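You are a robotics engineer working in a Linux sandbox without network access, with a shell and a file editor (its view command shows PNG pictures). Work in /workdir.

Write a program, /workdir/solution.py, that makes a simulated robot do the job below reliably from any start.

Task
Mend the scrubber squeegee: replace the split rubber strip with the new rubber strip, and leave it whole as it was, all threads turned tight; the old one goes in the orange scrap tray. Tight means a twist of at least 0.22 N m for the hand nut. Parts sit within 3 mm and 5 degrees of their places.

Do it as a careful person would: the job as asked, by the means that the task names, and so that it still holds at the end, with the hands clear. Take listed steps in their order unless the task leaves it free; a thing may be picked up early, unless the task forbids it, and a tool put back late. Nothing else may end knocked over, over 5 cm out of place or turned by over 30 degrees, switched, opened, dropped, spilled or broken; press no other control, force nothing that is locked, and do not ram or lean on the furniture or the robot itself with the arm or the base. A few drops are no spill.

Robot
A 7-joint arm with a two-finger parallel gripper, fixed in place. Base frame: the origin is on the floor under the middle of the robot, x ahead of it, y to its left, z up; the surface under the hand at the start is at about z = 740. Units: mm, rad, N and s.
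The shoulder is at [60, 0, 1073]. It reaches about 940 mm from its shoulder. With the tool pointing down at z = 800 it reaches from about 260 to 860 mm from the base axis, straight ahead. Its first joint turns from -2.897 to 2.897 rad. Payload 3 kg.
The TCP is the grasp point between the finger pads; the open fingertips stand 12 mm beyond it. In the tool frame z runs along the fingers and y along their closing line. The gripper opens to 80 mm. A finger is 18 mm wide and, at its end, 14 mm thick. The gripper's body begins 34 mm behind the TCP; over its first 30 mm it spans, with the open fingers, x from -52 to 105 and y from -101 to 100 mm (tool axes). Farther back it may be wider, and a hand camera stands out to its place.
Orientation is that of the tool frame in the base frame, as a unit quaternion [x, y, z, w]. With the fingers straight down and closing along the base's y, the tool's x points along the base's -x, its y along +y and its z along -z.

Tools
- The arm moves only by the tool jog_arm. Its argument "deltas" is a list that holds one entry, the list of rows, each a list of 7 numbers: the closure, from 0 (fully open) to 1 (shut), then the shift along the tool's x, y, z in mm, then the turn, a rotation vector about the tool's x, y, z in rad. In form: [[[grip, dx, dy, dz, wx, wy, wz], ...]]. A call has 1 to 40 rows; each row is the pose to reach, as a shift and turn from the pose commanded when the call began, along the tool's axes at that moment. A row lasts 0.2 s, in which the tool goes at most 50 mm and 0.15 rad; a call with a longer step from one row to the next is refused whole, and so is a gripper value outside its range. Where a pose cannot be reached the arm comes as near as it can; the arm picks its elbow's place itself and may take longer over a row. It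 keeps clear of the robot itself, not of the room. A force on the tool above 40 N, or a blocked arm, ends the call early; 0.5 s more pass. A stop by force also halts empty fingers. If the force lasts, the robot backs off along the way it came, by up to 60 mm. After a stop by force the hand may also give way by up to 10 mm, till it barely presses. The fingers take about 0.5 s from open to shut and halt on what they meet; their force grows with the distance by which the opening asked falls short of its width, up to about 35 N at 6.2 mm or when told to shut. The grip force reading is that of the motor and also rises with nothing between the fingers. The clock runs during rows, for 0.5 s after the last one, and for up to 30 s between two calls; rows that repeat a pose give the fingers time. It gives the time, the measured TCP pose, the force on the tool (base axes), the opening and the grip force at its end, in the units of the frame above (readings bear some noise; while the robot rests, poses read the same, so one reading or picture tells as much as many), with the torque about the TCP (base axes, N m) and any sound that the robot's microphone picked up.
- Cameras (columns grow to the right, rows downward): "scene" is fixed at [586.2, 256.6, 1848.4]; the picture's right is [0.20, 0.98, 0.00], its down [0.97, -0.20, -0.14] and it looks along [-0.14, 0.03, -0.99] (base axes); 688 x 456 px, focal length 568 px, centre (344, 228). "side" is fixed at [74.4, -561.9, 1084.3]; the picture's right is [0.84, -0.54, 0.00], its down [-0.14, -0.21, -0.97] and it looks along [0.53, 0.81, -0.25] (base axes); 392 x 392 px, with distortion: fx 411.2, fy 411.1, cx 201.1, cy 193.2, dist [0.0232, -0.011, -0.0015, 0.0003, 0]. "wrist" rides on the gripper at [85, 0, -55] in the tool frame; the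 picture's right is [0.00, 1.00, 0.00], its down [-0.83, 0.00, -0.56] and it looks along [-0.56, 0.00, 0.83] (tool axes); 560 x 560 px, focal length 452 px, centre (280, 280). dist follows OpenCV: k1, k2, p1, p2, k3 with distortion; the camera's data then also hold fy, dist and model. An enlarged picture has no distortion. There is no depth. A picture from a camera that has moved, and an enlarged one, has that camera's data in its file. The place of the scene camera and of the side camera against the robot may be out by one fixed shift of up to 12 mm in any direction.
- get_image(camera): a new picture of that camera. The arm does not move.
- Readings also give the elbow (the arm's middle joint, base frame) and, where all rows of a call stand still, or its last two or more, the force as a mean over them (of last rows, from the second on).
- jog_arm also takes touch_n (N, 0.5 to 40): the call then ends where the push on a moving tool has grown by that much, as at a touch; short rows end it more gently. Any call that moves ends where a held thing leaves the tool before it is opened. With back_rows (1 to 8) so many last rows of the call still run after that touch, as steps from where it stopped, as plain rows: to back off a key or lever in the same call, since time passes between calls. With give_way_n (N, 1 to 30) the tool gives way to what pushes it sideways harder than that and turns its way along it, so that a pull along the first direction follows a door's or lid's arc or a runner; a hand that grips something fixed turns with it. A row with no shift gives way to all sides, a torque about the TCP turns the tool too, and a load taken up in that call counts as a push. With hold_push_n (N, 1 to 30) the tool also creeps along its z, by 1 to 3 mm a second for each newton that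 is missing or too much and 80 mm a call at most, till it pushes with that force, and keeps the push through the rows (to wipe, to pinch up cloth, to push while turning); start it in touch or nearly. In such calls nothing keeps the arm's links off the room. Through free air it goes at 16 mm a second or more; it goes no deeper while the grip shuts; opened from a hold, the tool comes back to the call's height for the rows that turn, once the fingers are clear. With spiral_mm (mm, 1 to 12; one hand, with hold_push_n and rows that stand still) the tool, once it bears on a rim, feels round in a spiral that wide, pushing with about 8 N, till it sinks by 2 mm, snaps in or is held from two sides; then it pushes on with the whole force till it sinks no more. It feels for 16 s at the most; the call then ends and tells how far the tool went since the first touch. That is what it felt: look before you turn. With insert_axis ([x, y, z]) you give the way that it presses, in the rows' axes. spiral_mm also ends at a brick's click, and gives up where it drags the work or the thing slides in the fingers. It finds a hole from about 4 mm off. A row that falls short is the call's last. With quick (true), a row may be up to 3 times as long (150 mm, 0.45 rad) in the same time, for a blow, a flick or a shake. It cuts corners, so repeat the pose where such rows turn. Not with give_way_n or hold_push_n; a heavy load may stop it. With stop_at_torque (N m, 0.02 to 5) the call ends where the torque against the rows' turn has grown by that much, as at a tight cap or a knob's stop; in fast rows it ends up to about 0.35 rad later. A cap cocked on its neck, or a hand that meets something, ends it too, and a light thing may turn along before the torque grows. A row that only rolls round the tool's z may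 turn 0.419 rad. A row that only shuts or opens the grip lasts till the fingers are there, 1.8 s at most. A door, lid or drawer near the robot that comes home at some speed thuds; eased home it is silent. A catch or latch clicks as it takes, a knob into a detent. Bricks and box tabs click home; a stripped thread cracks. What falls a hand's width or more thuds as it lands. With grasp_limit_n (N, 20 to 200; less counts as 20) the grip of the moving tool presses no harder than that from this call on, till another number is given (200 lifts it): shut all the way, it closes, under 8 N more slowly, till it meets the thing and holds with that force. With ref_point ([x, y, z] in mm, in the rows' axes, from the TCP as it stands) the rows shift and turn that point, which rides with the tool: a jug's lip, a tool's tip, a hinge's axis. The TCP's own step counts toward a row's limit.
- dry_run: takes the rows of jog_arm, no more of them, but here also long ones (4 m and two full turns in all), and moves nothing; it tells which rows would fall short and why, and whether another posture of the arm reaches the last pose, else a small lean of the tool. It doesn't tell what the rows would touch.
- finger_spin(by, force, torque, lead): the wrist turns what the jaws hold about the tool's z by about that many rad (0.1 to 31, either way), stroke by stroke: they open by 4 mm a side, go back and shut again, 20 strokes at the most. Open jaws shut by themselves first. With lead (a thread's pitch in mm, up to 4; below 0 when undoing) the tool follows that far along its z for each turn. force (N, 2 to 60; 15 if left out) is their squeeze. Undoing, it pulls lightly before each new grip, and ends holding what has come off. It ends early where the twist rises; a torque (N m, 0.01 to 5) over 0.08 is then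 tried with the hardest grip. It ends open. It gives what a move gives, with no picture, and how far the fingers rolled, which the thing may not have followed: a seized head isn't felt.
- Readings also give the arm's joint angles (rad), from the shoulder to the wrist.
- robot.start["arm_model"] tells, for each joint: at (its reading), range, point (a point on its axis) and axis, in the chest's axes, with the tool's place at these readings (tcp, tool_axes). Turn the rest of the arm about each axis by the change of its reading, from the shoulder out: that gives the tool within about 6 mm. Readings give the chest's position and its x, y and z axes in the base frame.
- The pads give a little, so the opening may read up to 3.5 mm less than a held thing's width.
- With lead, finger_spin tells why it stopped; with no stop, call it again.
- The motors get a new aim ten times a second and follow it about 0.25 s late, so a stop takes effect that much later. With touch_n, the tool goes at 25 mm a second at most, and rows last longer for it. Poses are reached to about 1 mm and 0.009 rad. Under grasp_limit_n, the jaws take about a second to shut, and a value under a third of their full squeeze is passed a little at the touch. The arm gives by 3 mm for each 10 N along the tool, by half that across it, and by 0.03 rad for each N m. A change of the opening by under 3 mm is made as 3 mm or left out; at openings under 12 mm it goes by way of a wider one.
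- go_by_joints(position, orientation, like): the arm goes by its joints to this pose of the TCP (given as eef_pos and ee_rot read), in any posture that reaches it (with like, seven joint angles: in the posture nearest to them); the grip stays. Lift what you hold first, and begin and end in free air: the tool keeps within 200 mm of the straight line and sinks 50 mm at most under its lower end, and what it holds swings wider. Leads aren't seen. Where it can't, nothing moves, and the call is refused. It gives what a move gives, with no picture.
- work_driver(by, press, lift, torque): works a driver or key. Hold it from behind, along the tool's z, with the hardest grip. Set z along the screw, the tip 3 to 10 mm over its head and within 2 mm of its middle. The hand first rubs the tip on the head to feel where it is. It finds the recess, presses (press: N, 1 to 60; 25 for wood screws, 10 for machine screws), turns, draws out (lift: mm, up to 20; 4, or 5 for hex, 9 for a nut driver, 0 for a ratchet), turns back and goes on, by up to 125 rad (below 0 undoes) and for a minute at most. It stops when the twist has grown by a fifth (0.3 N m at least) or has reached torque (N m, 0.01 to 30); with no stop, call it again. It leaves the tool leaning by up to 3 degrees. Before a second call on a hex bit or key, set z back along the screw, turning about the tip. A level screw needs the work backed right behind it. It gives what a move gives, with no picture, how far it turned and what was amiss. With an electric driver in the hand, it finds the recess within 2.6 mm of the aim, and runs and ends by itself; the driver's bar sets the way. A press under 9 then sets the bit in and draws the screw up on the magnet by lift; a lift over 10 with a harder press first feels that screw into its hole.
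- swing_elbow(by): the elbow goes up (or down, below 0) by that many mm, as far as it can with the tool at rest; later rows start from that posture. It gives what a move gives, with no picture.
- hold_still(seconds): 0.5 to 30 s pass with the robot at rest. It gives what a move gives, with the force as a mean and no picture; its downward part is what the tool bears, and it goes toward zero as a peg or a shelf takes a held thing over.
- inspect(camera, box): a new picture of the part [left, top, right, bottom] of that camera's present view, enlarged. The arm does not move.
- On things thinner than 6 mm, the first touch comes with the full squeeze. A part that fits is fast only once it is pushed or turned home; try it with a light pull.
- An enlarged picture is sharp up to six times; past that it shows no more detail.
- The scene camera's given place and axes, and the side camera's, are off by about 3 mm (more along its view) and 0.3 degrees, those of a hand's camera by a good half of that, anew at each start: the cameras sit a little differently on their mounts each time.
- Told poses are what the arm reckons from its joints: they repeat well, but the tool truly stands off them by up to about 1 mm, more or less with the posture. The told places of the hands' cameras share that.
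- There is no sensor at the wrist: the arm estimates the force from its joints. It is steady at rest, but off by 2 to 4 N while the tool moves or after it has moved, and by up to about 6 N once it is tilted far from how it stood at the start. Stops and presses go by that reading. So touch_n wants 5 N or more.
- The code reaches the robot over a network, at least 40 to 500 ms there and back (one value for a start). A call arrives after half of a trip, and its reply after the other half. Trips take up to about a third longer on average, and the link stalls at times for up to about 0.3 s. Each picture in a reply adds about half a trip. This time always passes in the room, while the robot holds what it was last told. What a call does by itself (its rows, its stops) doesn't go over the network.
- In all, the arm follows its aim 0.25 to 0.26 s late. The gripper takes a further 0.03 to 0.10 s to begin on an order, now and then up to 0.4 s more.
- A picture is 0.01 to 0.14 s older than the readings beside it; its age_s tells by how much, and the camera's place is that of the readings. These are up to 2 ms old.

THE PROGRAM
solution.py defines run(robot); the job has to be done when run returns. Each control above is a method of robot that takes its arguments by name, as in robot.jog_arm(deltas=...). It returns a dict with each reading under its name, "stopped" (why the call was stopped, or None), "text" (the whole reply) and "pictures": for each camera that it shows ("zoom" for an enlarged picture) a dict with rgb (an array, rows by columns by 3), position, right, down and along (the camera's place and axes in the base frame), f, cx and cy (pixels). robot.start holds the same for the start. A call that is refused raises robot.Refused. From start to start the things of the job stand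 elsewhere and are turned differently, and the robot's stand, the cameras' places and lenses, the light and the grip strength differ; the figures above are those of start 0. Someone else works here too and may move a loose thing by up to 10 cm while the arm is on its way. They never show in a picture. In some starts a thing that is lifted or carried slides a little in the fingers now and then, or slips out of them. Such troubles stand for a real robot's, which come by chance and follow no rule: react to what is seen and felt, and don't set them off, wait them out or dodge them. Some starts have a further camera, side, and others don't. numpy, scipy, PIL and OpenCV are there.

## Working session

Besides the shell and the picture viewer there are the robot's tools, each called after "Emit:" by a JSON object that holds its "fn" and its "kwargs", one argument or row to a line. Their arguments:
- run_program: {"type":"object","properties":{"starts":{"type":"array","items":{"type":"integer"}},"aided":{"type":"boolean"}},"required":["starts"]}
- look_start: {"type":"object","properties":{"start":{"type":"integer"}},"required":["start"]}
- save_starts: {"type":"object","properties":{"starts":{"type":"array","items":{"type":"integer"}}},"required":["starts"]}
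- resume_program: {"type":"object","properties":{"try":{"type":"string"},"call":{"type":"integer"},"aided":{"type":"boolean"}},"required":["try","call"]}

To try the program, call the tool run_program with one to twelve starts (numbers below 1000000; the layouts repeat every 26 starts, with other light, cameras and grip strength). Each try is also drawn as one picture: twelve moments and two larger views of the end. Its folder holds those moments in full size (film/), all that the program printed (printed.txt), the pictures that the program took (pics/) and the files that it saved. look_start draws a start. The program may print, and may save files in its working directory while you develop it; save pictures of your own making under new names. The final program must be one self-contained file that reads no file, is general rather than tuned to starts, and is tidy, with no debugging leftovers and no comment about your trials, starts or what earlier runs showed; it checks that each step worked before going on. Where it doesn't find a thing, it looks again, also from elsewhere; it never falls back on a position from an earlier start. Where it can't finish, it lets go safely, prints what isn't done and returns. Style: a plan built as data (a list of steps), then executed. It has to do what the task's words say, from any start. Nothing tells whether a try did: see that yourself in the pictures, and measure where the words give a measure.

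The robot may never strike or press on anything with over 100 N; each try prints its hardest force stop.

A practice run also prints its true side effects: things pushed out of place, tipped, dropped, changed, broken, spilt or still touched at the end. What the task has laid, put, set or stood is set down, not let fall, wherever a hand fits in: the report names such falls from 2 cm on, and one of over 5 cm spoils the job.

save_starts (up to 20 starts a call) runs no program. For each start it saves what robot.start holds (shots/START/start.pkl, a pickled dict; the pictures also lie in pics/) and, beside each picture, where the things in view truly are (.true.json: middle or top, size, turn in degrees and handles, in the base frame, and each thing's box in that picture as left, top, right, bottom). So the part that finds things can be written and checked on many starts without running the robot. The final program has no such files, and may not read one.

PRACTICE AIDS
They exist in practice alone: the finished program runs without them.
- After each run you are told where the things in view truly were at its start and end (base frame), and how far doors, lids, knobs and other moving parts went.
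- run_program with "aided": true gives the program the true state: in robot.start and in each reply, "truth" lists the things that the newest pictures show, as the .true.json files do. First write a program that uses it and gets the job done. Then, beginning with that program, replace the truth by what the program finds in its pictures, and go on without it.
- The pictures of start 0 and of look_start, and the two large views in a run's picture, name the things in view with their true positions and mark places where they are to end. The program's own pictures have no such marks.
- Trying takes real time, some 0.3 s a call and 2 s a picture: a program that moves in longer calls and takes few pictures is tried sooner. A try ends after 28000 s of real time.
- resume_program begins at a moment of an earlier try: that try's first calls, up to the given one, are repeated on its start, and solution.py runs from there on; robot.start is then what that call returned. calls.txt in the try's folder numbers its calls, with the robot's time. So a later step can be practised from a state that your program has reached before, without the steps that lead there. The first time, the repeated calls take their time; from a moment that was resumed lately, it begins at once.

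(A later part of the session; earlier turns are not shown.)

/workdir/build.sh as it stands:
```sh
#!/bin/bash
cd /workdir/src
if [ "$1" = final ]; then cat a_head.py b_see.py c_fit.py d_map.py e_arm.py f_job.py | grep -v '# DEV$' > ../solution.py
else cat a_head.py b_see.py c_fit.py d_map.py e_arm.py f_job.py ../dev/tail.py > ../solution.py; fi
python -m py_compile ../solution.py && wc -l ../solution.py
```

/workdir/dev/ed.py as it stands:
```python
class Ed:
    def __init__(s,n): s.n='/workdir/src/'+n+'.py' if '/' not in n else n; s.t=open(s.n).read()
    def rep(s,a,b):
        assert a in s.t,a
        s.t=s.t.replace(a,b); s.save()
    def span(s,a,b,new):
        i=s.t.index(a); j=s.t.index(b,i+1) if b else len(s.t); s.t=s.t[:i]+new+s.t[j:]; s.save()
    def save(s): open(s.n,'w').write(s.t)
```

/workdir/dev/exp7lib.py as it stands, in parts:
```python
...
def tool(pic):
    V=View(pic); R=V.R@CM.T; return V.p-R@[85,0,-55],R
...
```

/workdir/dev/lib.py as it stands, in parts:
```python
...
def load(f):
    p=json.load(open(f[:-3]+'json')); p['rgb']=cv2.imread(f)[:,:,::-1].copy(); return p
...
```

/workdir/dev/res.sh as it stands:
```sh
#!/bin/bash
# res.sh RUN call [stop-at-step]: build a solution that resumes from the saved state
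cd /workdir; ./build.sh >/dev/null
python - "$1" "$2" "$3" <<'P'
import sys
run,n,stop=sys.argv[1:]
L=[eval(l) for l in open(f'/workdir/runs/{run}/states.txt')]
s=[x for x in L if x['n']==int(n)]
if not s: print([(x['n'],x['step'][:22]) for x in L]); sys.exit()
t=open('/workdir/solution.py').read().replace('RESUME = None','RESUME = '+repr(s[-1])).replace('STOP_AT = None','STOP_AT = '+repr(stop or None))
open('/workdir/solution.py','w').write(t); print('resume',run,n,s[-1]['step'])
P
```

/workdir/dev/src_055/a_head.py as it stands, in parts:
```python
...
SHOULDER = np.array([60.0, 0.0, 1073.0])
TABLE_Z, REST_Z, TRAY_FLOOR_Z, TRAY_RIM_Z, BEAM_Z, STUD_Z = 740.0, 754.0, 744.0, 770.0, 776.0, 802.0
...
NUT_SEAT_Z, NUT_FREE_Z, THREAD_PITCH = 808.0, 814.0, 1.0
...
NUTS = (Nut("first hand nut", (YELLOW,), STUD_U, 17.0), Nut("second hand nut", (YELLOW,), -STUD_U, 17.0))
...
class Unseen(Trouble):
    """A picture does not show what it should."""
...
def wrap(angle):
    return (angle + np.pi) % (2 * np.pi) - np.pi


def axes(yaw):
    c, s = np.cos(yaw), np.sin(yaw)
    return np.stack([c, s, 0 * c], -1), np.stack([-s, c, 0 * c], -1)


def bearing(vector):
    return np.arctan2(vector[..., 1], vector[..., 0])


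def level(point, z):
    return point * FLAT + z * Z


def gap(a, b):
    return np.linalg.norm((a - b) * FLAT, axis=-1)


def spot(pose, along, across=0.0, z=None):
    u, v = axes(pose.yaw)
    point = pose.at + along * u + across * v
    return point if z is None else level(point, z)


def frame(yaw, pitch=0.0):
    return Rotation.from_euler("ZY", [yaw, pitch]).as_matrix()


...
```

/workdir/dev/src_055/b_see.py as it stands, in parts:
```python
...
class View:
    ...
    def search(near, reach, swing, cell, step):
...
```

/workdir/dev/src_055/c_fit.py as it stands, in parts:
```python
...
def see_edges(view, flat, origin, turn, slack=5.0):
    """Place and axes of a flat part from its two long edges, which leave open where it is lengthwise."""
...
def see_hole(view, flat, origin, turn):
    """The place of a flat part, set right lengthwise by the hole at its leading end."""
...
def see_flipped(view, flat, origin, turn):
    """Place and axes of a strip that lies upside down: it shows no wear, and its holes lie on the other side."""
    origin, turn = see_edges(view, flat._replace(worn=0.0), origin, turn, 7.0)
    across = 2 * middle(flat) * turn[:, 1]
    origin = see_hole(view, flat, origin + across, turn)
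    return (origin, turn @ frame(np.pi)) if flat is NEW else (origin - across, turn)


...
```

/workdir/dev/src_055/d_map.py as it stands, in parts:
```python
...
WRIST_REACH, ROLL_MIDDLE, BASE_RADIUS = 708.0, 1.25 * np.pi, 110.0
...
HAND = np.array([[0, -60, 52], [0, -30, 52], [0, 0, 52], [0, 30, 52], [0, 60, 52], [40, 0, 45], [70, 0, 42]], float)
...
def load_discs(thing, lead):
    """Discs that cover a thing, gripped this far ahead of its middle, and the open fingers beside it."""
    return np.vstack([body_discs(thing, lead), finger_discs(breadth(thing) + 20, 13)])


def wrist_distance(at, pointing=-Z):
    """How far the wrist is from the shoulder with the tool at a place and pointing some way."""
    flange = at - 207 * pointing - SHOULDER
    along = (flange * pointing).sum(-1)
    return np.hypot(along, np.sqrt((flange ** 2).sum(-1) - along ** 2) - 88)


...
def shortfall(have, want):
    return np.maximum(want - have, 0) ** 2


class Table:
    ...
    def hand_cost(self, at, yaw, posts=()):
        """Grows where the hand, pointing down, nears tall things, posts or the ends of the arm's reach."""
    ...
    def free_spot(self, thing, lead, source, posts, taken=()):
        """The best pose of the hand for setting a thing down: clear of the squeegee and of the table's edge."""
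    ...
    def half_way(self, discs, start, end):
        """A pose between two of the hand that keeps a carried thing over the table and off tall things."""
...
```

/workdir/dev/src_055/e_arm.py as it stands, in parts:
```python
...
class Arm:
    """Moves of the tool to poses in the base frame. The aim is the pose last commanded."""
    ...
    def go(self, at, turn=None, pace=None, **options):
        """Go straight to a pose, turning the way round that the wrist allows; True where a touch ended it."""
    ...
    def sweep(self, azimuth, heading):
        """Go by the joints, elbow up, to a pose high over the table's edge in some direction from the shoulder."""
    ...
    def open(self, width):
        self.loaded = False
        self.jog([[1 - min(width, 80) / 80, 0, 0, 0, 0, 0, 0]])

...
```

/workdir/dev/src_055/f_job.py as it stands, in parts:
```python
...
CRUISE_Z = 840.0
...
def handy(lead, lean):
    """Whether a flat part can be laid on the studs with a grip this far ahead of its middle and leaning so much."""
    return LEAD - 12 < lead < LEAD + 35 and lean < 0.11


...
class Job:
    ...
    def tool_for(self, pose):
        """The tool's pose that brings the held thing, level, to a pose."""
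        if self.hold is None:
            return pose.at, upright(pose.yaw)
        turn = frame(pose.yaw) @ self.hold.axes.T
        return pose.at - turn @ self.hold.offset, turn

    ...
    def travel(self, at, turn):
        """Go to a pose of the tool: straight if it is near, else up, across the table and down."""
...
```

Emit:
{"fn": "run_program", "kwargs": {
  "starts": [113,114,115,116,118,119,120,121,122,123,124,125]
}}

```text
start 113: the program ran to its end; ended at 831 s after 545 calls; force stops 0; side effects: none; picture: runs/056_start113/film.png
truly, at the start (base frame, mm): scrubber squeegee middle [500.0, 264.0, 771.0], turned -96.0 degrees; new rubber strip middle [520.0, 574.0, 756.0], turned 174.0 degrees; clamp bar middle [486.0, 266.0, 786.0], turned -96.0 degrees; hand nut middle [497.0, 365.0, 799.0], turned -96.0 degrees; hand nut middle [476.0, 166.0, 799.0], turned -96.0 degrees; split rubber strip middle [479.0, 267.0, 778.0], turned -96.0 degrees; orange scrap tray top [511.0, -114.0, 744.0], turned -92.0 degrees; strip rest middle [520.0, 574.0, 747.0], turned 174.0 degrees; squeegee leaflet middle [747.0, 226.0, 873.0], turned -90.0 degrees
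truly, at the end (base frame, mm): scrubber squeegee middle [498.0, 268.0, 771.0], turned -97.0 degrees; new rubber strip middle [476.0, 271.0, 778.0], turned -97.0 degrees; clamp bar middle [484.0, 270.0, 786.0], turned -97.0 degrees; hand nut middle [496.0, 369.0, 799.0], turned 79.0 degrees; hand nut middle [471.0, 171.0, 799.0], turned -128.0 degrees; split rubber strip middle [513.0, -110.0, 746.0], turned 179.0 degrees; orange scrap tray top [511.0, -114.0, 744.0], turned -92.0 degrees
The squeegee is mended.

start 114: the program ran to its end; ended at 783 s after 469 calls; force stops 0; side effects: none; picture: runs/056_start114/film.png
truly, at the start (base frame, mm): scrubber squeegee middle [213.0, 650.0, 771.0], turned -52.0 degrees; new rubber strip middle [20.0, 781.0, 756.0], turned -147.0 degrees; clamp bar middle [202.0, 641.0, 786.0], turned -52.0 degrees; hand nut middle [141.0, 720.0, 799.0], turned -52.0 degrees; hand nut middle [264.0, 563.0, 799.0], turned -52.0 degrees; split rubber strip middle [196.0, 637.0, 778.0], turned -52.0 degrees; orange scrap tray top [507.0, 291.0, 744.0], turned -37.0 degrees; squeegee leaflet middle [458.0, 707.0, 873.0], turned -37.0 degrees
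truly, at the end (base frame, mm): scrubber squeegee middle [209.0, 653.0, 771.0], turned -55.0 degrees; new rubber strip middle [191.0, 641.0, 778.0], turned -54.0 degrees; clamp bar middle [197.0, 646.0, 786.0], turned -55.0 degrees; hand nut middle [140.0, 727.0, 799.0], turned 107.0 degrees; hand nut middle [255.0, 563.0, 799.0], turned 100.0 degrees; split rubber strip middle [507.0, 292.0, 746.0], turned -128.0 degrees; orange scrap tray top [507.0, 291.0, 744.0], turned -37.0 degrees
The squeegee is mended.

start 115: the program ran to its end; ended at 1093 s after 563 calls; force stops 1, the hardest at 40 N; side effects: none; picture: runs/056_start115/film.png
truly, at the start (base frame, mm): scrubber squeegee middle [461.0, 211.0, 771.0], turned -107.0 degrees; new rubber strip middle [537.0, 512.0, 756.0], turned 163.0 degrees; clamp bar middle [448.0, 215.0, 786.0], turned -107.0 degrees; hand nut middle [477.0, 311.0, 799.0], turned -107.0 degrees; hand nut middle [419.0, 119.0, 799.0], turned -107.0 degrees; split rubber strip middle [441.0, 217.0, 778.0], turned -107.0 degrees; orange scrap tray top [487.0, -124.0, 744.0], turned -79.0 degrees; squeegee leaflet middle [723.0, 201.0, 873.0], turned -94.0 degrees; strip rest middle [537.0, 512.0, 747.0], turned 163.0 degrees
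truly, at the end (base frame, mm): scrubber squeegee middle [461.0, 210.0, 771.0], turned -108.0 degrees; new rubber strip middle [442.0, 217.0, 778.0], turned -108.0 degrees; clamp bar middle [449.0, 215.0, 786.0], turned -108.0 degrees; hand nut middle [479.0, 309.0, 799.0], turned -116.0 degrees; hand nut middle [417.0, 119.0, 799.0], turned 54.0 degrees; split rubber strip middle [487.0, -125.0, 746.0], turned -170.0 degrees; orange scrap tray top [487.0, -124.0, 744.0], turned -79.0 degrees; scrap tray middle [487.0, -124.0, 755.0], turned -79.0 degrees
lay the new strip on the studs: the new strip has tipped in the fingers
lay the clamp bar on the studs: the part slipped out of the fingers
The squeegee is mended.

start 116: the program ran to its end; ended at 887 s after 548 calls; force stops 0; side effects: none; picture: runs/056_start116/film.png
truly, at the start (base frame, mm): scrubber squeegee middle [492.0, 263.0, 771.0], turned -82.0 degrees; new rubber strip middle [435.0, 568.0, 756.0], turned -172.0 degrees; clamp bar middle [478.0, 261.0, 786.0], turned -82.0 degrees; hand nut middle [464.0, 360.0, 799.0], turned -82.0 degrees; hand nut middle [492.0, 162.0, 799.0], turned -82.0 degrees; split rubber strip middle [471.0, 260.0, 778.0], turned -82.0 degrees; orange scrap tray top [513.0, -10.0, 744.0], turned -92.0 degrees; scrap tray middle [513.0, -10.0, 755.0], turned -92.0 degrees; squeegee leaflet middle [750.0, 397.0, 873.0], turned -89.0 degrees
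truly, at the end (base frame, mm): scrubber squeegee middle [494.0, 263.0, 771.0], turned -83.0 degrees; new rubber strip middle [473.0, 260.0, 778.0], turned -83.0 degrees; clamp bar middle [481.0, 261.0, 786.0], turned -83.0 degrees; hand nut middle [468.0, 361.0, 799.0], turned -149.0 degrees; hand nut middle [493.0, 162.0, 799.0], turned 99.0 degrees; split rubber strip middle [514.0, -8.0, 746.0], turned 179.0 degrees; orange scrap tray top [513.0, -9.0, 744.0], turned -92.0 degrees; scrap tray middle [513.0, -9.0, 755.0], turned -92.0 degrees
The squeegee is mended.

start 118: the program ran to its end; ended at 908 s after 550 calls; force stops 0; side effects: none; picture: runs/056_start118/film.png
truly, at the start (base frame, mm): scrubber squeegee middle [343.0, 558.0, 771.0], turned -29.0 degrees; new rubber strip middle [64.0, 694.0, 756.0], turned -119.0 degrees; clamp bar middle [336.0, 546.0, 786.0], turned -29.0 degrees; hand nut middle [248.0, 593.0, 799.0], turned -29.0 degrees; hand nut middle [424.0, 498.0, 799.0], turned -29.0 degrees; split rubber strip middle [332.0, 539.0, 778.0], turned -29.0 degrees; orange scrap tray top [577.0, 341.0, 744.0], turned -39.0 degrees; scrap tray middle [577.0, 341.0, 755.0], turned -39.0 degrees
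truly, at the end (base frame, mm): scrubber squeegee middle [341.0, 551.0, 771.0], turned -30.0 degrees; new rubber strip middle [329.0, 532.0, 778.0], turned -30.0 degrees; clamp bar middle [334.0, 538.0, 786.0], turned -30.0 degrees; hand nut middle [247.0, 588.0, 799.0], turned -109.0 degrees; hand nut middle [421.0, 489.0, 799.0], turned -52.0 degrees; split rubber strip middle [578.0, 343.0, 746.0], turned -130.0 degrees; orange scrap tray top [577.0, 342.0, 744.0], turned -39.0 degrees
The squeegee is mended.

start 119: the program ran to its end; ended at 1064 s after 524 calls; force stops 1, the hardest at 40 N; side effects: none; picture: runs/056_start119/film.png
truly, at the start (base frame, mm): scrubber squeegee middle [206.0, 555.0, 771.0], turned -54.0 degrees; new rubber strip middle [64.0, 717.0, 756.0], turned -147.0 degrees; clamp bar middle [195.0, 546.0, 786.0], turned -54.0 degrees; hand nut middle [136.0, 627.0, 799.0], turned -54.0 degrees; hand nut middle [254.0, 466.0, 799.0], turned -54.0 degrees; split rubber strip middle [189.0, 542.0, 778.0], turned -54.0 degrees; orange scrap tray top [366.0, 344.0, 744.0], turned -45.0 degrees; strip rest middle [64.0, 717.0, 747.0], turned -147.0 degrees
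truly, at the end (base frame, mm): scrubber squeegee middle [204.0, 548.0, 771.0], turned -56.0 degrees; new rubber strip middle [186.0, 537.0, 778.0], turned -56.0 degrees; clamp bar middle [193.0, 540.0, 786.0], turned -56.0 degrees; hand nut middle [136.0, 623.0, 799.0], turned 111.0 degrees; hand nut middle [249.0, 458.0, 799.0], turned -76.0 degrees; split rubber strip middle [366.0, 343.0, 746.0], turned -135.0 degrees; orange scrap tray top [366.0, 344.0, 744.0], turned -45.0 degrees
The squeegee is mended.

start 120: the program ran to its end; ended at 843 s after 541 calls; force stops 0; side effects: none; picture: runs/056_start120/film.png
truly, at the start (base frame, mm): scrubber squeegee middle [583.0, 209.0, 771.0], turned -97.0 degrees; new rubber strip middle [609.0, 519.0, 756.0], turned 173.0 degrees; clamp bar middle [569.0, 211.0, 786.0], turned -97.0 degrees; hand nut middle [582.0, 310.0, 799.0], turned -97.0 degrees; hand nut middle [556.0, 112.0, 799.0], turned -97.0 degrees; split rubber strip middle [561.0, 212.0, 778.0], turned -97.0 degrees; orange scrap tray top [617.0, -160.0, 744.0], turned -95.0 degrees
truly, at the end (base frame, mm): scrubber squeegee middle [579.0, 212.0, 771.0], turned -98.0 degrees; new rubber strip middle [558.0, 215.0, 778.0], turned -98.0 degrees; clamp bar middle [566.0, 214.0, 786.0], turned -98.0 degrees; hand nut middle [579.0, 313.0, 799.0], turned 65.0 degrees; hand nut middle [551.0, 115.0, 799.0], turned -128.0 degrees; split rubber strip middle [618.0, -159.0, 746.0], turned 175.0 degrees; orange scrap tray top [617.0, -160.0, 744.0], turned -95.0 degrees
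The squeegee is mended.

start 121: the program ran to its end; ended at 952 s after 526 calls; force stops 0; side effects: none; picture: runs/056_start121/film.png
truly, at the start (base frame, mm): scrubber squeegee middle [559.0, -135.0, 771.0], turned -152.0 degrees; new rubber strip middle [825.0, 25.0, 756.0], turned 118.0 degrees; clamp bar middle [553.0, -123.0, 786.0], turned -152.0 degrees; hand nut middle [641.0, -75.0, 799.0], turned -152.0 degrees; hand nut middle [465.0, -170.0, 799.0], turned -152.0 degrees; split rubber strip middle [549.0, -116.0, 778.0], turned -152.0 degrees; orange scrap tray top [343.0, -397.0, 744.0], turned -131.0 degrees
truly, at the end (base frame, mm): scrubber squeegee middle [556.0, -140.0, 771.0], turned -151.0 degrees; new rubber strip middle [547.0, -121.0, 778.0], turned -151.0 degrees; clamp bar middle [551.0, -128.0, 786.0], turned -151.0 degrees; hand nut middle [637.0, -79.0, 799.0], turned -159.0 degrees; hand nut middle [462.0, -176.0, 799.0], turned -173.0 degrees; split rubber strip middle [343.0, -399.0, 746.0], turned 139.0 degrees; orange scrap tray top [344.0, -397.0, 744.0], turned -131.0 degrees; scrap tray middle [344.0, -397.0, 755.0], turned -131.0 degrees
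The squeegee is mended.

start 122: the program ran to its end; ended at 847 s after 557 calls; force stops 0; side effects: none; picture: runs/056_start122/film.png
truly, at the start (base frame, mm): scrubber squeegee middle [530.0, -235.0, 771.0], turned -136.0 degrees; new rubber strip middle [743.0, -9.0, 756.0], turned 134.0 degrees; clamp bar middle [520.0, -225.0, 786.0], turned -136.0 degrees; hand nut middle [592.0, -155.0, 799.0], turned -136.0 degrees; hand nut middle [448.0, -294.0, 799.0], turned -136.0 degrees; split rubber strip middle [515.0, -219.0, 778.0], turned -136.0 degrees; orange scrap tray top [281.0, -442.0, 744.0], turned -125.0 degrees; scrap tray middle [281.0, -442.0, 755.0], turned -125.0 degrees; squeegee leaflet middle [688.0, -371.0, 873.0], turned -137.0 degrees
truly, at the end (base frame, mm): scrubber squeegee middle [533.0, -230.0, 771.0], turned -137.0 degrees; new rubber strip middle [518.0, -215.0, 778.0], turned -137.0 degrees; clamp bar middle [523.0, -220.0, 786.0], turned -137.0 degrees; hand nut middle [596.0, -151.0, 799.0], turned 12.0 degrees; hand nut middle [450.0, -288.0, 799.0], turned 42.0 degrees; split rubber strip middle [281.0, -443.0, 746.0], turned 144.0 degrees; orange scrap tray top [281.0, -442.0, 744.0], turned -125.0 degrees; scrap tray middle [281.0, -442.0, 755.0], turned -125.0 degrees
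The squeegee is mended.

start 123: the program ran to its end; ended at 1154 s after 685 calls; force stops 0; side effects: none; picture: runs/056_start123/film.png
truly, at the start (base frame, mm): scrubber squeegee middle [602.0, 329.0, 771.0], turned -95.0 degrees; new rubber strip middle [605.0, 547.0, 756.0], turned 167.0 degrees; clamp bar middle [588.0, 331.0, 786.0], turned -95.0 degrees; hand nut middle [597.0, 430.0, 799.0], turned -95.0 degrees; hand nut middle [578.0, 231.0, 799.0], turned -95.0 degrees; split rubber strip middle [580.0, 331.0, 778.0], turned -95.0 degrees; orange scrap tray top [529.0, -170.0, 744.0], turned -88.0 degrees; scrap tray middle [529.0, -170.0, 755.0], turned -88.0 degrees
truly, at the end (base frame, mm): scrubber squeegee middle [600.0, 326.0, 771.0], turned -98.0 degrees; new rubber strip middle [579.0, 330.0, 778.0], turned -97.0 degrees; clamp bar middle [586.0, 328.0, 786.0], turned -97.0 degrees; hand nut middle [599.0, 427.0, 799.0], turned 73.0 degrees; hand nut middle [572.0, 229.0, 799.0], turned -166.0 degrees; split rubber strip middle [527.0, -168.0, 746.0], turned -178.0 degrees; orange scrap tray top [529.0, -170.0, 744.0], turned -88.0 degrees; scrap tray middle [529.0, -170.0, 755.0], turned -88.0 degrees
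put the split strip in the scrap tray: the part slipped out of the fingers
put the split strip in the scrap tray: the fingers shut to 26.8 mm, which is not the part's width
put the split strip in the scrap tray: the fingers shut to 24.1 mm, which is not the part's width
put the split strip in the scrap tray: the fingers shut to 21.8 mm, which is not the part's width
lay the clamp bar on the studs: the clamp bar has tipped in the fingers
The squeegee is mended.

start 124: the program ran to its end; ended at 985 s after 587 calls; force stops 0; side effects: none; picture: runs/056_start124/film.png
truly, at the start (base frame, mm): scrubber squeegee middle [520.0, -144.0, 771.0], turned -143.0 degrees; new rubber strip middle [837.0, 68.0, 756.0], turned 127.0 degrees; clamp bar middle [512.0, -133.0, 786.0], turned -143.0 degrees; hand nut middle [592.0, -73.0, 799.0], turned -143.0 degrees; hand nut middle [432.0, -193.0, 799.0], turned -143.0 degrees; split rubber strip middle [507.0, -127.0, 778.0], turned -143.0 degrees; orange scrap tray top [421.0, -498.0, 744.0], turned -126.0 degrees
truly, at the end (base frame, mm): scrubber squeegee middle [526.0, -144.0, 771.0], turned -145.0 degrees; new rubber strip middle [515.0, -127.0, 778.0], turned -145.0 degrees; clamp bar middle [518.0, -133.0, 786.0], turned -145.0 degrees; hand nut middle [600.0, -76.0, 799.0], turned -153.0 degrees; hand nut middle [436.0, -189.0, 799.0], turned 175.0 degrees; split rubber strip middle [423.0, -498.0, 746.0], turned 144.0 degrees; orange scrap tray top [422.0, -499.0, 744.0], turned -126.0 degrees
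The squeegee is mended.

start 125: the program ran to its end; ended at 605 s after 306 calls; force stops 0; side effects: none; picture: runs/056_start125/film.png
truly, at the start (base frame, mm): scrubber squeegee middle [516.0, 241.0, 771.0], turned -98.0 degrees; new rubber strip middle [547.0, 550.0, 756.0], turned 172.0 degrees; clamp bar middle [502.0, 243.0, 786.0], turned -98.0 degrees; hand nut middle [516.0, 342.0, 799.0], turned -98.0 degrees; hand nut middle [488.0, 144.0, 799.0], turned -98.0 degrees; split rubber strip middle [495.0, 244.0, 778.0], turned -98.0 degrees; orange scrap tray top [570.0, -147.0, 744.0], turned -82.0 degrees; squeegee leaflet middle [752.0, 178.0, 873.0], turned -96.0 degrees
truly, at the end (base frame, mm): scrubber squeegee middle [515.0, 245.0, 771.0], turned -98.0 degrees; new rubber strip middle [495.0, 249.0, 778.0], turned -99.0 degrees; clamp bar middle [302.0, 199.0, 745.0], turned -99.0 degrees; hand nut middle [341.0, 477.0, 748.0], turned 105.0 degrees; hand nut middle [363.0, 45.0, 748.0], turned -75.0 degrees; split rubber strip middle [571.0, -146.0, 746.0], turned -173.0 degrees; orange scrap tray top [571.0, -147.0, 744.0], turned -82.0 degrees; squeegee leaflet middle [752.0, 178.0, 873.0], turned -96.0 degrees
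lay the clamp bar on the studs: the edges of the clamp bar are not where they should be
lay the clamp bar on the studs: a pose is out of reach
lay the clamp bar on the studs: a pose is out of reach
lay the clamp bar on the studs: a pose is out of reach
lay the clamp bar on the studs: a pose is out of reach
lay the clamp bar on the studs: a pose is out of reach
lay the clamp bar on the studs: a pose is out of reach
lay the clamp bar on the studs: a pose is out of reach
lay the clamp bar on the studs: a pose is out of reach
lay the clamp bar on the studs: a pose is out of reach
Not done: lay the clamp bar on the studs; screw the first hand nut on tight; screw the second hand nut on tight; stand clear
```

```bash
cd /workdir; grep -n 'STEP lay the clamp' runs/056_start125/log.txt; cut -c1-220 runs/056_start125/log.txt | sed -n '/STEP lay the clamp/,$p' | head -50
```

```text
81:[231 p50] STEP lay the clamp bar on the studs
[231 p50] STEP lay the clamp bar on the studs
[235 p51]   survey first hand nut [365.25 47.58 757. ] -188.09 0.90
[235 p51]   survey second hand nut [340.87 477.45 757. ] -188.43 0.87
[235 p51]   survey clamp bar [373.79 269.45 750. ] -98.51 0.98
[235 p51]   survey squeegee [500.93 249.32 740. ] -98.27 0.90
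[238 p52]   near clamp bar [371.81 269.75 750. ] -98.51 1.00
[241 p53]   awry the edges of the clamp bar are not where they should be
[241 p53] TROUBLE <run_path>.Unseen: the edges of the clamp bar are not where they should be < carry_out lay_on pick_flat find_free find_flat see_edges match [ 0.7 14.96]
[245 p54]   survey first hand nut [365.11 46.59 757. ] -188.09 0.89
[245 p54]   survey second hand nut [340.87 477.45 757. ] -188.43 0.87
[245 p54]   unseen clamp bar [373.63 291.57 750. ] -104.13 -0.27
[245 p54]   survey clamp bar [303.75 200.06 750. ] -98.51 0.98
[245 p54]   survey squeegee [501.92 249.18 740. ] -98.27 0.90
[247 p54] KEY out of reach, approached as far as the arm can row 5 (row 5: the arm would meet the robot's body; short by 34.0 mm and 0.0 rad)
[247 p54]     elbow [-129.45 -241.21 179. ] [ 1.19 -1.1 -1.08 3.03 -1.03 1.15 -0.33]
[247 p54] TROUBLE <run_path>.Trouble: a pose is out of reach < carry_out lay_on pick_flat find_free find_flat look_from travel go jog match [ 0.7 14.96]
[248 p54] KEY out of reach, approached as far as the arm can row 1
[248 p54]     elbow raised -241.21 [ 1.19 -1.1 -1.08 3.03 -1.03 1.15 -0.34] [ 0.1 -0.3 0.1] clock: 484.9 eef_pos: [305.5, 98.5, 927.5] ee_rot: [-0.652, 0.758, 0.0, 0.0] contact_force: [0.4, 0.2, -0.4] ft_torque: [0.1, 0.
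[252 p55]   survey first hand nut [365.11 46.59 757. ] -188.09 0.90
[252 p55]   survey second hand nut [339.73 476.61 757. ] -188.43 0.88
[252 p55]   survey clamp bar [303.75 200.06 750. ] -98.51 0.98
[252 p55]   survey squeegee [501.77 248.19 740. ] -98.27 0.90
[254 p55] KEY out of reach, approached as far as the arm can row 5 (row 5: the arm would meet the robot's body; short by 32.0 mm and 0.0 rad)
[254 p55] TROUBLE <run_path>.Trouble: a pose is out of reach < carry_out lay_on pick_flat find_free find_flat look_from travel go jog match [ 0.7 14.96]
[255 p55] KEY out of reach, approached as far as the arm can row 1
[255 p55]     elbow raised -244.00 [ 1.2 -1.11 -1.09 3.04 -1.05 1.16 -0.32] [ 0.4 -0.5 0.3] clock: 499.4 eef_pos: [304.2, 98.4, 926.0] ee_rot: [-0.651, 0.759, -0.001, 0.001] contact_force: [0.0, 0.2, 0.0] ft_torque: [0.1
[259 p56]   survey first hand nut [364.12 46.73 757. ] -188.09 0.89
[259 p56]   survey second hand nut [340.87 477.45 757. ] -188.43 0.87
[259 p56]   survey clamp bar [303.75 200.06 750. ] -98.51 0.98
[259 p56]   survey squeegee [500.93 249.32 740. ] -98.27 0.90
[261 p56] KEY out of reach, approached as far as the arm can row 5 (row 5: the arm would meet the robot's body; short by 34.0 mm and 0.0 rad)
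[261 p56] TROUBLE <run_path>.Trouble: a pose is out of reach < carry_out lay_on pick_flat find_free find_flat look_from travel go jog match [ 0.7 14.96]
[262 p56] KEY out of reach, approached as far as the arm can row 1
[262 p56]     elbow raised -241.05 [ 1.19 -1.1 -1.08 3.03 -1.04 1.15 -0.34] [ 0.3 -0.3 0.1] clock: 514.0 eef_pos: [305.6, 98.6, 926.9] ee_rot: [-0.653, 0.758, -0.002, 0.002] contact_force: [-0.2, 0.5, 0.8] ft_torque: [0.
[266 p57]   survey first hand nut [364.12 46.73 757. ] -188.09 0.90
[266 p57]   survey second hand nut [340.87 477.45 757. ] -188.43 0.87
[266 p57]   survey clamp bar [303.75 200.06 750. ] -98.51 0.98
[266 p57]   survey squeegee [500.79 248.33 740. ] -98.27 0.90
[268 p57] KEY out of reach, approached as far as the arm can row 5 (row 5: the arm would meet the robot's body; short by 32.0 mm and 0.0 rad)
[268 p57] TROUBLE <run_path>.Trouble: a pose is out of reach < carry_out lay_on pick_flat find_free find_flat look_from travel go jog match [ 0.7 14.96]
[269 p57] KEY out of reach, approached as far as the arm can row 1
[269 p57]     elbow raised -245.46 [ 1.2 -1.12 -1.09 3.03 -1.05 1.17 -0.32] [ 0.3 -0.3 0.3] clock: 528.5 eef_pos: [303.9, 98.6, 926.5] ee_rot: [-0.651, 0.759, -0.001, 0.0] contact_force: [-1.0, -0.6, -1.0] ft_torque: [0.
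[273 p58]   survey first hand nut [365.11 46.59 757. ] -188.09 0.90
[273 p58]   survey second hand nut [340.87 477.45 757. ] -188.43 0.88
[273 p58]   survey clamp bar [303.75 200.06 750. ] -98.51 0.98
[273 p58]   survey squeegee [500.93 249.32 740. ] -98.27 0.90
[275 p58] KEY out of reach, approached as far as the arm can row 5 (row 5: the arm would meet the robot's body; short by 32.0 mm and 0.0 rad)
[275 p58] TROUBLE <run_path>.Trouble: a pose is out of reach < carry_out lay_on pick_flat find_free find_flat look_from travel go jog match [ 0.7 14.96]
[276 p58] KEY out of reach, approached as far as the arm can row 1
[276 p58]     elbow raised -247.66 [ 1.21 -1.12 -1.1 3.03 -1.05 1.18 -0.32] [-0.1 0. -0.3] clock: 543.0 eef_pos: [304.5, 98.9, 926.4] ee_rot: [-0.651, 0.759, 0.001, 0.0] contact_force: [-0.2, 1.0, -0.5] ft_torque: [0.03,
```

```bash
cd /workdir; for s in 115 119 123; do echo == $s; grep -B3 -A1 'TROUBLE\|STOP' runs/056_start$s/log.txt | cut -c1-220; done
```

```text
== 115
[71 p18]   held first hand nut [-1.71 -0.13 -3.82] [-0.05 -0.1 -0. ]
[71 p18]   park [360.14 3.12 755. ] -146.68 [228. -24. 15.] 185.36
[74 p19]   held first hand nut [-1.71 -0.13 -3.78] [-0.05 -0.1 -0. ]
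[76 p19] STOP stopped in row 18: the force on the tool passed its limit at 40 N (the readings are from after the stop); the commanded pose is now the measured one [359.8 2.7 752.2] [-0.5 -0.3 0.4]
[76 p19]   set down short -1.02
--
[208 p43]   held new strip [-39.33 -7.55 -2.1 ] [-0.01 -0.25 -0.17]
[213 p45]   studs [[478.38 310.9 802. ] [420.02 119.98 802. ]] 199.64
[215 p46]   held new strip [-38.77 -7.93 4.08] [0.08 6.38 0.27]
[215 p46] TROUBLE <run_path>.Trouble: the new strip has tipped in the fingers < carry_out lay_on line_up match [0.57 9.08]
[220 p47]   held new strip [-39.19 -7.83 6.5 ] [-0.08 10.43 0.22]
--
[271 p61]   drag costs [-250. 362. 10. 6. 6. 10. 342. 699. 152. 18. 30.]
[271 p61]   grip cost 0.00
[277 p62]   held clamp bar [-39.91 -0.15 3.71] [0.02 0.14 0.09]
[278 p62] STOP stopped in row 3: the held thing left the tool; the commanded pose is now the measured one [345.7 286. 839.7] [-1.6 1.2 -0.1]
[278 p62] TROUBLE <run_path>.Trouble: the part slipped out of the fingers < carry_out lay_on find_studs travel go jog match [ 0.85 12. ]
[284 p63]   survey first hand nut [359.35 3.8 757. ] -146.68 0.89
== 119
[158 p31]   held clamp bar [-40.24 0.21 1.79] [-0.01 -0.08 -0.13]
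[158 p31]   park [123.36 416.28 755. ] -54.10 [ 61.04 -131.57 15. ] 165.77
[162 p32]   held clamp bar [-40.28 0.27 2.03] [-0.02 0.05 -0.16]
[164 p32] STOP stopped in row 18: the force on the tool passed its limit at 40 N (the readings are from after the stop); the commanded pose is now the measured one [123.8 416.5 752.4] [ 1.4 -1.8 5.1]
[164 p32]   set down short 0.40
== 123
[181 p35]   studs [[594.36 428.75 802. ] [576.84 229.71 802. ]] 199.82
[181 p35]   grip cost 0.00
[187 p36]   held split strip [-41.36 -7.89 0.33] [ 0.1 -0.03 0.07]
[189 p36] STOP stopped in row 7: the held thing left the tool; the commanded pose is now the measured one [516.7 150. 839.5] [ 1.9 -1.7 0.6]
[189 p36] TROUBLE <run_path>.Trouble: the part slipped out of the fingers < carry_out scrap_old_strip carry_to_tray travel go jog match [ 0.62 10.52]
[195 p37]   survey new strip [604.62 538.23 759. ] -192.90 0.95
--
[200 p39]   flat [541.71 228.97 762.99] [-113.46 -6.81] [61 65 58 65]
[200 p39]   drag costs [ -216. 259. 234. 25. 4542. 11822. 11585. 9509. 3827. 23. 88.]
[200 p39]   grip cost 130.00
[205 p39] TROUBLE <run_path>.Trouble: the fingers shut to 26.8 mm, which is not the part's width < carry_out scrap_old_strip pick_flat shut match [ 1.23 16.76]
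[209 p40]   survey new strip [604.62 538.23 759. ] -192.90 0.95
--
[214 p42]   flat [542.18 231.55 756.96] [-107.86 -5.59] [63 68 68 68]
[214 p42]   drag costs [ -100. 257. 230. 150. 4823. 14840. 14792. 5630. 2187. 18. 54.]
[214 p42]   grip cost 150.00
[219 p42] TROUBLE <run_path>.Trouble: the fingers shut to 24.1 mm, which is not the part's width < carry_out scrap_old_strip pick_flat shut match [ 1.17 16.4 ]
[223 p43]   survey new strip [604.62 538.23 759. ] -192.90 0.95
--
[243 p49]   flat [543.81 229.55 748.42] [-103.43 -4.55] [77 83 83 83]
[243 p49]   drag costs [ -120. 170. 126. 146. 5626. 16028. 16872. 3680. 1190. 18. 54.]
[243 p49]   grip cost 130.00
[248 p49] TROUBLE <run_path>.Trouble: the fingers shut to 21.8 mm, which is not the part's width < carry_out scrap_old_strip pick_flat shut match [ 0.85 12.08]
[252 p50]   survey new strip [604.62 538.23 759. ] -192.90 0.95
--
[359 p79]   held clamp bar [-40.78 -0.25 4.41] [0.06 0.26 0.2 ]
[364 p81]   studs [[594.08 428.79 802. ] [575.35 229.55 802. ]] 200.12
[366 p82]   held clamp bar [-41. 0.98 14.16] [ 0.64 9.02 -1.49]
[366 p82] TROUBLE <run_path>.Trouble: the clamp bar has tipped in the fingers < carry_out lay_on line_up match [0.37 5.01]
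[370 p83]   held clamp bar [-40.77 0.63 14.57] [ 0.68 9.46 -0.95]
```

```bash
cd /workdir; cat src/a_head.py src/b_see.py src/c_fit.py src/d_map.py src/e_arm.py > solution.py; cat >> solution.py <<'P'

def log(*a, **k): pass
def run(robot):
    arm = Arm(robot)
    for az in (0.0, 0.5, 1.3, -0.9):
        for hd in (-2.2, -1.1, 0.0, 1.1, 2.2):
            heading = az + ROLL_MIDDLE + hd
            arm.sweep(az, heading)
            out = []
            for z in (755, 800, 840, 900):
                pts = [level(SHOULDER + 400 * axes(az)[0], z)] + [level(SHOULDER + r * axes(az)[0], z) for r in range(330, 170, -10)]
                rows = [[0, *((p - arm.aim_at) @ arm.aim_axes), 0, 0, 0] for p in pts]
                r = robot.dry_run(deltas=[np.array(rows, float).tolist()])
                out.append(r['text'][:330].replace('\n', ' '))
            print(az, hd); print('\n'.join(out))
P
cp solution.py dev/probe_inner.py
```

```text
(no output)
```

Emit:
{"fn": "run_program", "kwargs": {
  "starts": [0],
  "aided": true
}}

```text
start 0: the program ran to its end; ended at 91 s after 100 calls; force stops 0; side effects: none; picture: runs/057_start0/film.png
truly, at the start (base frame, mm): scrubber squeegee middle [533.0, 234.0, 771.0], turned -86.0 degrees; new rubber strip middle [486.0, 626.0, 756.0], turned -177.0 degrees; clamp bar middle [519.0, 233.0, 786.0], turned -86.0 degrees; hand nut middle [512.0, 332.0, 799.0], turned -86.0 degrees; hand nut middle [526.0, 133.0, 799.0], turned -86.0 degrees; split rubber strip middle [511.0, 232.0, 778.0], turned -86.0 degrees; orange scrap tray top [524.0, -58.0, 744.0], turned -96.0 degrees
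truly, at the end (base frame, mm): scrubber squeegee middle [533.0, 234.0, 771.0], turned -86.0 degrees; new rubber strip middle [486.0, 626.0, 756.0], turned -177.0 degrees; clamp bar middle [519.0, 233.0, 786.0], turned -86.0 degrees; hand nut middle [512.0, 332.0, 799.0], turned -86.0 degrees; hand nut middle [526.0, 133.0, 799.0], turned -86.0 degrees; split rubber strip middle [511.0, 232.0, 778.0], turned -86.0 degrees; orange scrap tray top [524.0, -58.0, 744.0], turned -96.0 degrees; scrap tray middle [524.0, -58.0, 755.0], turned -96.0 degrees
ned by [-0.087, 0.244, 0.0] rad about the base axes)
would fall short: row 10, 11, 12, 13, 14, 15, 16, 17 (row 10: joint 4 at its end (1 is at the shoulder); short by 6.0 mm and 0.0 rad; another posture of the arm reaches the last pose)
-0.9 0.0
every row is in reach
would fall short: row 12, 13, 14, 15, 16, 17 (row 12: joint 4 at its end (1 is at the shoulder); short by 8.0 mm and 0.0 rad; another posture of the arm reaches the last pose)
would fall short: row 10, 11, 12, 13, 14, 15, 16, 17 (row 10: joint 4 at its end (1 is at the shoulder); short by 8.0 mm and 0.0 rad; no clear posture reaches the last pose from here; it does with the tool turned by [-0.157, 0.209, 0.0] rad about the base axes)
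would fall short: row 10, 11, 12, 13, 14, 15, 16, 17 (row 10: joint 4 at its end (1 is at the shoulder); short by 6.0 mm and 0.0 rad; another posture of the arm reaches the last pose)
-0.9 1.1
would fall short: row 14, 15, 16, 17 (row 14: the arm would meet the robot's body; short by 4.0 mm and 0.0 rad; no clear posture reaches the last pose from here; it does with the tool turned by [0.14, 0.227, 0.0] rad about the base axes)
would fall short: row 12, 13, 14, 15, 16, 17 (row 12: joint 4 at its end (1 is at the shoulder); short by 8.0 mm and 0.0 rad; no clear posture reaches the last pose from here; it does with the tool turned by [-0.052, 0.262, 0.0] rad about the base axes)
would fall short: row 10, 11, 12, 13, 14, 15, 16, 17 (row 10: joint 4 at its end (1 is at the shoulder); short by 8.0 mm and 0.0 rad; no clear posture reaches the last pose from here; it does with the tool turned by [0.14, 0.227, 0.0] rad about the base axes)
would fall short: row 10, 11, 12, 13, 14, 15, 16, 17 (row 10: joint 4 at its end (1 is at the shoulder); short by 6.0 mm and 0.0 rad; another posture of the arm reaches the last pose)
-0.9 2.2
every row is in reach
would fall short: row 9, 10, 11, 12, 13, 14, 15, 16, 17 (row 9: joint 4, 7 at its end (1 is at the shoulder); short by 6.0 mm and 0.0 rad; another posture of the arm reaches the last pose)
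would fall short: row 8, 9, 10, 11, 12, 13, 14, 15, 16, 17 (row 8: the arm would meet the robot's body; short by 10.0 mm and 0.0 rad; no clear posture reaches the last pose from here; it does with the tool turned by [0.122, -0.227, 0.0] rad about the base axes)
would fall short: row 8, 9, 10, 11, 12, 13, 14, 15, 16, 17 (row 8: the arm would meet the robot's body; short by 4.0 mm and 0.0 rad; another posture of the arm reaches the last pose)
```

```bash
cd /workdir; python - <<'P'
import re
L=open('runs/057_start0/printed.txt').read().strip().split('\n')
for i in range(0,len(L),5):
    o=[]
    for l in L[i+1:i+5]:
        m=re.search(r'\(row (\d+): ([^;(]*)',l)
        o.append('%d %s'%(330-10*(int(m[1])-2),m[2][:26]) if m else 'all')
    print(L[i],o)
P
python - <<'P'
# table's near edge distance per layout
import json,glob,numpy as np
for n in range(26):
    T=json.load(open(f'/workdir/shots/{n}/pics/000_scene.true.json'))['things']
    print(n,[(t['name'][:9],int(np.hypot(t.get('centre',t.get('top'))[0]-60,t.get('centre',t.get('top'))[1]))) for t in T if t['name'] in('scrubber squeegee','new rubber strip','orange scrap tray')])
P
```

```text
0.0 -2.2 ['190 the arm would meet the rob', '230 joint 4 at its end ', '250 joint 4 at its end ', '250 joint 4 at its end ']
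0.0 -1.1 ['200 joint 4, 6 at its end ', '230 joint 4 at its end ', '250 joint 4 at its end ', '250 joint 4 at its end ']
0.0 0.0 ['all', '230 joint 4 at its end ', '250 joint 4 at its end ', '250 joint 4 at its end ']
0.0 1.1 ['190 the arm would meet the rob', '230 joint 4 at its end ', '250 joint 4 at its end ', '250 joint 4 at its end ']
0.0 2.2 ['all', '260 joint 4, 7 at its end ', '270 the arm would meet the rob', '270 the arm would meet the rob']
0.5 -2.2 ['200 joint 4, 6 at its end ', '230 joint 4 at its end ', '260 the arm would meet the rob', '260 joint 4, 7 at its end ']
0.5 -1.1 ['200 the arm would meet the rob', '230 joint 4 at its end ', '260 the arm would meet the rob', '270 the arm would meet the rob']
0.5 0.0 ['all', '230 joint 4 at its end ', '260 the arm would meet the rob', '260 the arm would meet the rob']
0.5 1.1 ['200 joint 4, 6 at its end ', '230 joint 4 at its end ', '260 the arm would meet the rob', '260 the arm would meet the rob']
0.5 2.2 ['220 the arm would meet the rob', '260 joint 4, 7 at its end ', '270 the arm would meet the rob', '270 the arm would meet the rob']
1.3 -2.2 ['270 the arm would meet the rob', '230 joint 4 at its end ', '260 the arm would meet the rob', '260 joint 4, 7 at its end ']
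1.3 -1.1 ['250 the arm would meet the rob', '230 joint 4 at its end ', '260 the arm would meet the rob', '260 the arm would meet the rob']
1.3 0.0 ['250 the arm would meet the rob', '230 joint 4 at its end ', '260 the arm would meet the rob', '260 the arm would meet the rob']
1.3 1.1 ['270 the arm would meet the rob', '230 joint 4 at its end ', '260 the arm would meet the rob', '260 the arm would meet the rob']
1.3 2.2 ['240 the arm would meet the rob', '260 joint 4, 7 at its end ', '270 the arm would meet the rob', '260 joint 4, 7 at its end ']
-0.9 -2.2 ['210 the arm would meet the rob', '230 joint 4 at its end ', '250 joint 4 at its end ', '250 joint 4 at its end ']
-0.9 -1.1 ['200 joint 4, 6 at its end ', '230 joint 4 at its end ', '250 joint 4 at its end ', '250 joint 4 at its end ']
-0.9 0.0 ['all', '230 joint 4 at its end ', '250 joint 4 at its end ', '250 joint 4 at its end ']
-0.9 1.1 ['210 the arm would meet the rob', '230 joint 4 at its end ', '250 joint 4 at its end ', '250 joint 4 at its end ']
-0.9 2.2 ['all', '260 joint 4, 7 at its end ', '270 the arm would meet the rob', '270 the arm would meet the rob']
0 [('scrubber ', 527), ('new rubbe', 757), ('orange sc', 467)]
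1 [('scrubber ', 497), ('new rubbe', 600), ('orange sc', 521)]
2 [('scrubber ', 580), ('new rubbe', 733), ('orange sc', 413)]
3 [('scrubber ', 719), ('new rubbe', 808), ('orange sc', 644)]
4 [('scrubber ', 521), ('new rubbe', 683), ('orange sc', 504)]
5 [('scrubber ', 525), ('new rubbe', 774), ('orange sc', 475)]
6 [('scrubber ', 600), ('new rubbe', 799), ('orange sc', 630)]
7 [('scrubber ', 705), ('new rubbe', 829), ('orange sc', 614)]
8 [('scrubber ', 348), ('new rubbe', 628), ('orange sc', 448)]
9 [('scrubber ', 513), ('new rubbe', 735), ('orange sc', 465)]
10 [('scrubber ', 667), ('new rubbe', 782), ('orange sc', 533)]
11 [('scrubber ', 453), ('new rubbe', 699), ('orange sc', 444)]
12 [('scrubber ', 505), ('new rubbe', 680), ('orange sc', 453)]
13 [('scrubber ', 611), ('new rubbe', 738), ('orange sc', 591)]
14 [('scrubber ', 625), ('new rubbe', 694), ('orange sc', 619)]
15 [('scrubber ', 573), ('new rubbe', 717), ('orange sc', 460)]
16 [('scrubber ', 563), ('new rubbe', 754), ('orange sc', 579)]
17 [('scrubber ', 516), ('new rubbe', 765), ('orange sc', 487)]
18 [('scrubber ', 525), ('new rubbe', 683), ('orange sc', 493)]
19 [('scrubber ', 633), ('new rubbe', 772), ('orange sc', 498)]
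20 [('scrubber ', 482), ('new rubbe', 779), ('orange sc', 615)]
21 [('scrubber ', 516), ('new rubbe', 733), ('orange sc', 531)]
22 [('scrubber ', 724), ('new rubbe', 869), ('orange sc', 521)]
23 [('scrubber ', 616), ('new rubbe', 803), ('orange sc', 557)]
24 [('scrubber ', 659), ('new rubbe', 883), ('orange sc', 528)]
25 [('scrubber ', 509), ('new rubbe', 822), ('orange sc', 554)]
```

```bash
cd /workdir/src; PYTHONPATH=../dev python - <<'P'
from ed import Ed
e=Ed('d_map')
e.rep('WRIST_REACH, ROLL_MIDDLE, BASE_RADIUS = 708.0, 1.25 * np.pi, 110.0','WRIST_REACH, NEAREST_REACH, TOOL_LENGTH, ROLL_MIDDLE, BASE_RADIUS = 708.0, 280.0, 207.0, 1.25 * np.pi, 110.0')
e.rep('flange = at - 207 * pointing - SHOULDER','flange = at - TOOL_LENGTH * pointing - SHOULDER')
e.span('def within_reach(at):','def roll_middle','''def in_reach(at, pointing=-Z):
    return wrist_distance(at, pointing) <= WRIST_REACH and gap(at - TOOL_LENGTH * pointing, SHOULDER) >= NEAREST_REACH


def off_the_base(at, pointing=-Z):
    """The nearest place at the same height that is not too close to the robot; low down the hand may come closer."""
    nearest = np.interp(at[2], (TABLE_Z, TABLE_Z + 100), (NEAREST_REACH - 60, NEAREST_REACH))
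    return at + max(nearest - gap(at - TOOL_LENGTH * pointing, SHOULDER), 0) * axes(bearing(at - SHOULDER))[0]


def within_reach(at):
    while wrist_distance(at) > WRIST_REACH:
        at = at - 5 * axes(bearing(at - SHOULDER))[0]
    return off_the_base(at)


''')
e.rep('''    def free_spot(self, thing, lead, source, posts, taken=()):
        """The best pose of the hand for setting a thing down: clear of the squeegee and of the table's edge."""
        discs, (berth, verge) = load_discs(thing, lead), (55, 75) if thing in NUTS else (100, 50)
''','''    def free_spot(self, thing, lead, source, posts, taken=()):
        """The best pose of the hand for setting a thing down: clear of the squeegee and of the table's edge, handy to pick up."""
        discs, (berth, verge, regrip) = load_discs(thing, lead), (55, 75, 0.0) if thing in NUTS else (100, 50, LEAD - lead)
''')
e.rep('''            return (np.where(room < 0, np.inf, 4 * shortfall(room, 12)) + shortfall(headroom, 20)
                    + self.hand_cost(places, yaws, posts) + 0.5 * shortfall(WRIST_REACH - wrist_distance(places), 45)
''','''            hand = np.maximum(*(self.hand_cost(at, yaws, posts) + 0.5 * shortfall(WRIST_REACH - wrist_distance(at), 45)
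                                for at in (places, places + regrip * axes(yaws)[0])))
            return (np.where(room < 0, np.inf, 4 * shortfall(room, 12)) + shortfall(headroom, 20) + hand
''')
e=Ed('a_head')
e.rep('''NUT_SEAT_Z, NUT_FREE_Z, THREAD_PITCH = 808.0, 814.0, 1.0
''','''NUT_SEAT_Z, NUT_FREE_Z, THREAD_PITCH = 808.0, 814.0, 1.0
LEAD, FINGERTIP = 40.0, 12.0
''')
e=Ed('f_job')
e.rep('''CRUISE_Z = 840.0
LEAD, NUT_GRIP_DEPTH, FINGERTIP = 40.0, 4.0, 12.0
''','''CRUISE_Z, NUT_GRIP_DEPTH = 840.0, 4.0
''')
e.rep('''        if wrist_distance(place, tool[:, 2]) <= WRIST_REACH:
            cost''','''        if in_reach(place, tool[:, 2]):
            cost''')
e.rep('''            if not fell:
                raise
            with suppress(*() if self.tried else [Unseen]):
                at, turn = see_flipped(low, flat, at, turn)
''','''            if fell:
                try:
                    at, turn = see_flipped(low, flat, at, turn)
                except Unseen:
                    if self.tried:
                        raise
            elif handy((place - at) @ turn[:, 0], 0.0):
                raise
''')
e.rep('''            if start.at[2] < heights[0] - 12:
                arm.go(level(start.at, heights[0]))
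            if gap(start.at, at) > 220 or self.hold and abs(wrap(end.yaw - start.yaw)) > 2:
                via = self.table.half_way(load_discs(self.hold.thing, self.lead) if self.hold else HAND, start, end)
                arm.go(level(via.at, heights.mean()), frame(via.yaw - end.yaw) @ turn)
            if at[2] < heights[1] - 12:
                arm.go(level(at, heights[1]), turn)
''','''            if start.at[2] < heights[0] - 12:
                arm.go(off_the_base(level(start.at, heights[0]), arm.aim_axes[:, 2]))
            swung = self.hold and abs(wrap(end.yaw - start.yaw)) > 2
            if swung or gap(start.at, at) > 220 or gap((start.at + at) / 2, SHOULDER) < NEAREST_REACH:
                via = self.table.half_way(load_discs(self.hold.thing, self.lead) if self.hold else HAND, start, end)
                arm.go(off_the_base(level(via.at, heights.mean())), frame(via.yaw - end.yaw) @ turn)
            if at[2] < heights[1] - 12:
                arm.go(off_the_base(level(at, heights[1]), turn[:, 2]), turn)
''')
e.rep('''            if free and max(wrist_distance(at, turn[:, 2]), wrist_distance(spot(home, LEAD))) < WRIST_REACH:''','''            if free and in_reach(at, turn[:, 2]) and in_reach(spot(home, LEAD)):''')
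e.rep('''                self.travel(spot(self.squeegee, u - behind, across, CRUISE_Z - 10), self.tool_for(self.squeegee)[1])''','''                self.travel(off_the_base(spot(self.squeegee, u - behind, across, CRUISE_Z - 10)), self.tool_for(self.squeegee)[1])''')
e.rep('''                arm.go(level(arm.aim_at, max(arm.aim_at[2], CRUISE_Z + 50)))''','''                arm.go(level(arm.aim_at, max(arm.aim_at[2], CRUISE_Z + 50)))''')
P
cd ..; dev/res.sh 056_start125 0
```

```text
[(23, 'take off the first han'), (77, 'take off the second ha'), (137, 'take off the clamp bar'), (161, 'put the split strip in'), (194, 'lay the new strip on t'), (231, 'lay the clamp bar on t'), (241, 'lay the clamp bar on t'), (247, 'lay the clamp bar on t'), (254, 'lay the clamp bar on t'), (261, 'lay the clamp bar on t'), (268, 'lay the clamp bar on t'), (275, 'lay the clamp bar on t'), (282, 'lay the clamp bar on t'), (289, 'lay the clamp bar on t'), (296, 'lay the clamp bar on t'), (303, 'lay the clamp bar on t')]
```

```bash
cd /workdir/src; PYTHONPATH=../dev python - <<'P'
from ed import Ed
e=Ed('c_fit')
e.rep('''    """The place of a flat part, set right lengthwise by the hole at its leading end."""''','''    """Place and axes of a flat part, set right lengthwise by the hole at its leading end."""''')
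e.rep('''    return origin + (shift @ turn[:, 0]) * turn[:, 0]
''','''    return origin + (shift @ turn[:, 0]) * turn[:, 0], turn
''')
e.rep('''    origin = see_hole(view, flat, origin + across, turn)''','''    origin, _ = see_hole(view, flat, origin + across, turn)''')
e=Ed('f_job')
e.span('''        try:
            at = see_hole(low, flat, at, turn)''','''        log("  flat"''','''        for see in (see_hole, see_flipped) if fell else (see_hole,):
            with suppress(Unseen):
                at, turn = see(low, flat, at, turn)
                break
        else:
            hole_in_sight = (place - at) @ turn[:, 0] > LEAD - 15
            if hole_in_sight and not fell or fell and self.tried:
                raise Unseen(f"the hole of the {flat.name} is not where it should be")
''')
e.rep('''            at, turn = see_edges(view, thing, at, turn, 6.0)
            at = see_hole(view, thing, at, turn)
''','''            at, turn = see_hole(view, thing, *see_edges(view, thing, at, turn, 6.0))
''')
P
cd ..; dev/res.sh 056_start125 241 "screw the first"
```

```text
resume 056_start125 241 lay the clamp bar on the studs
```

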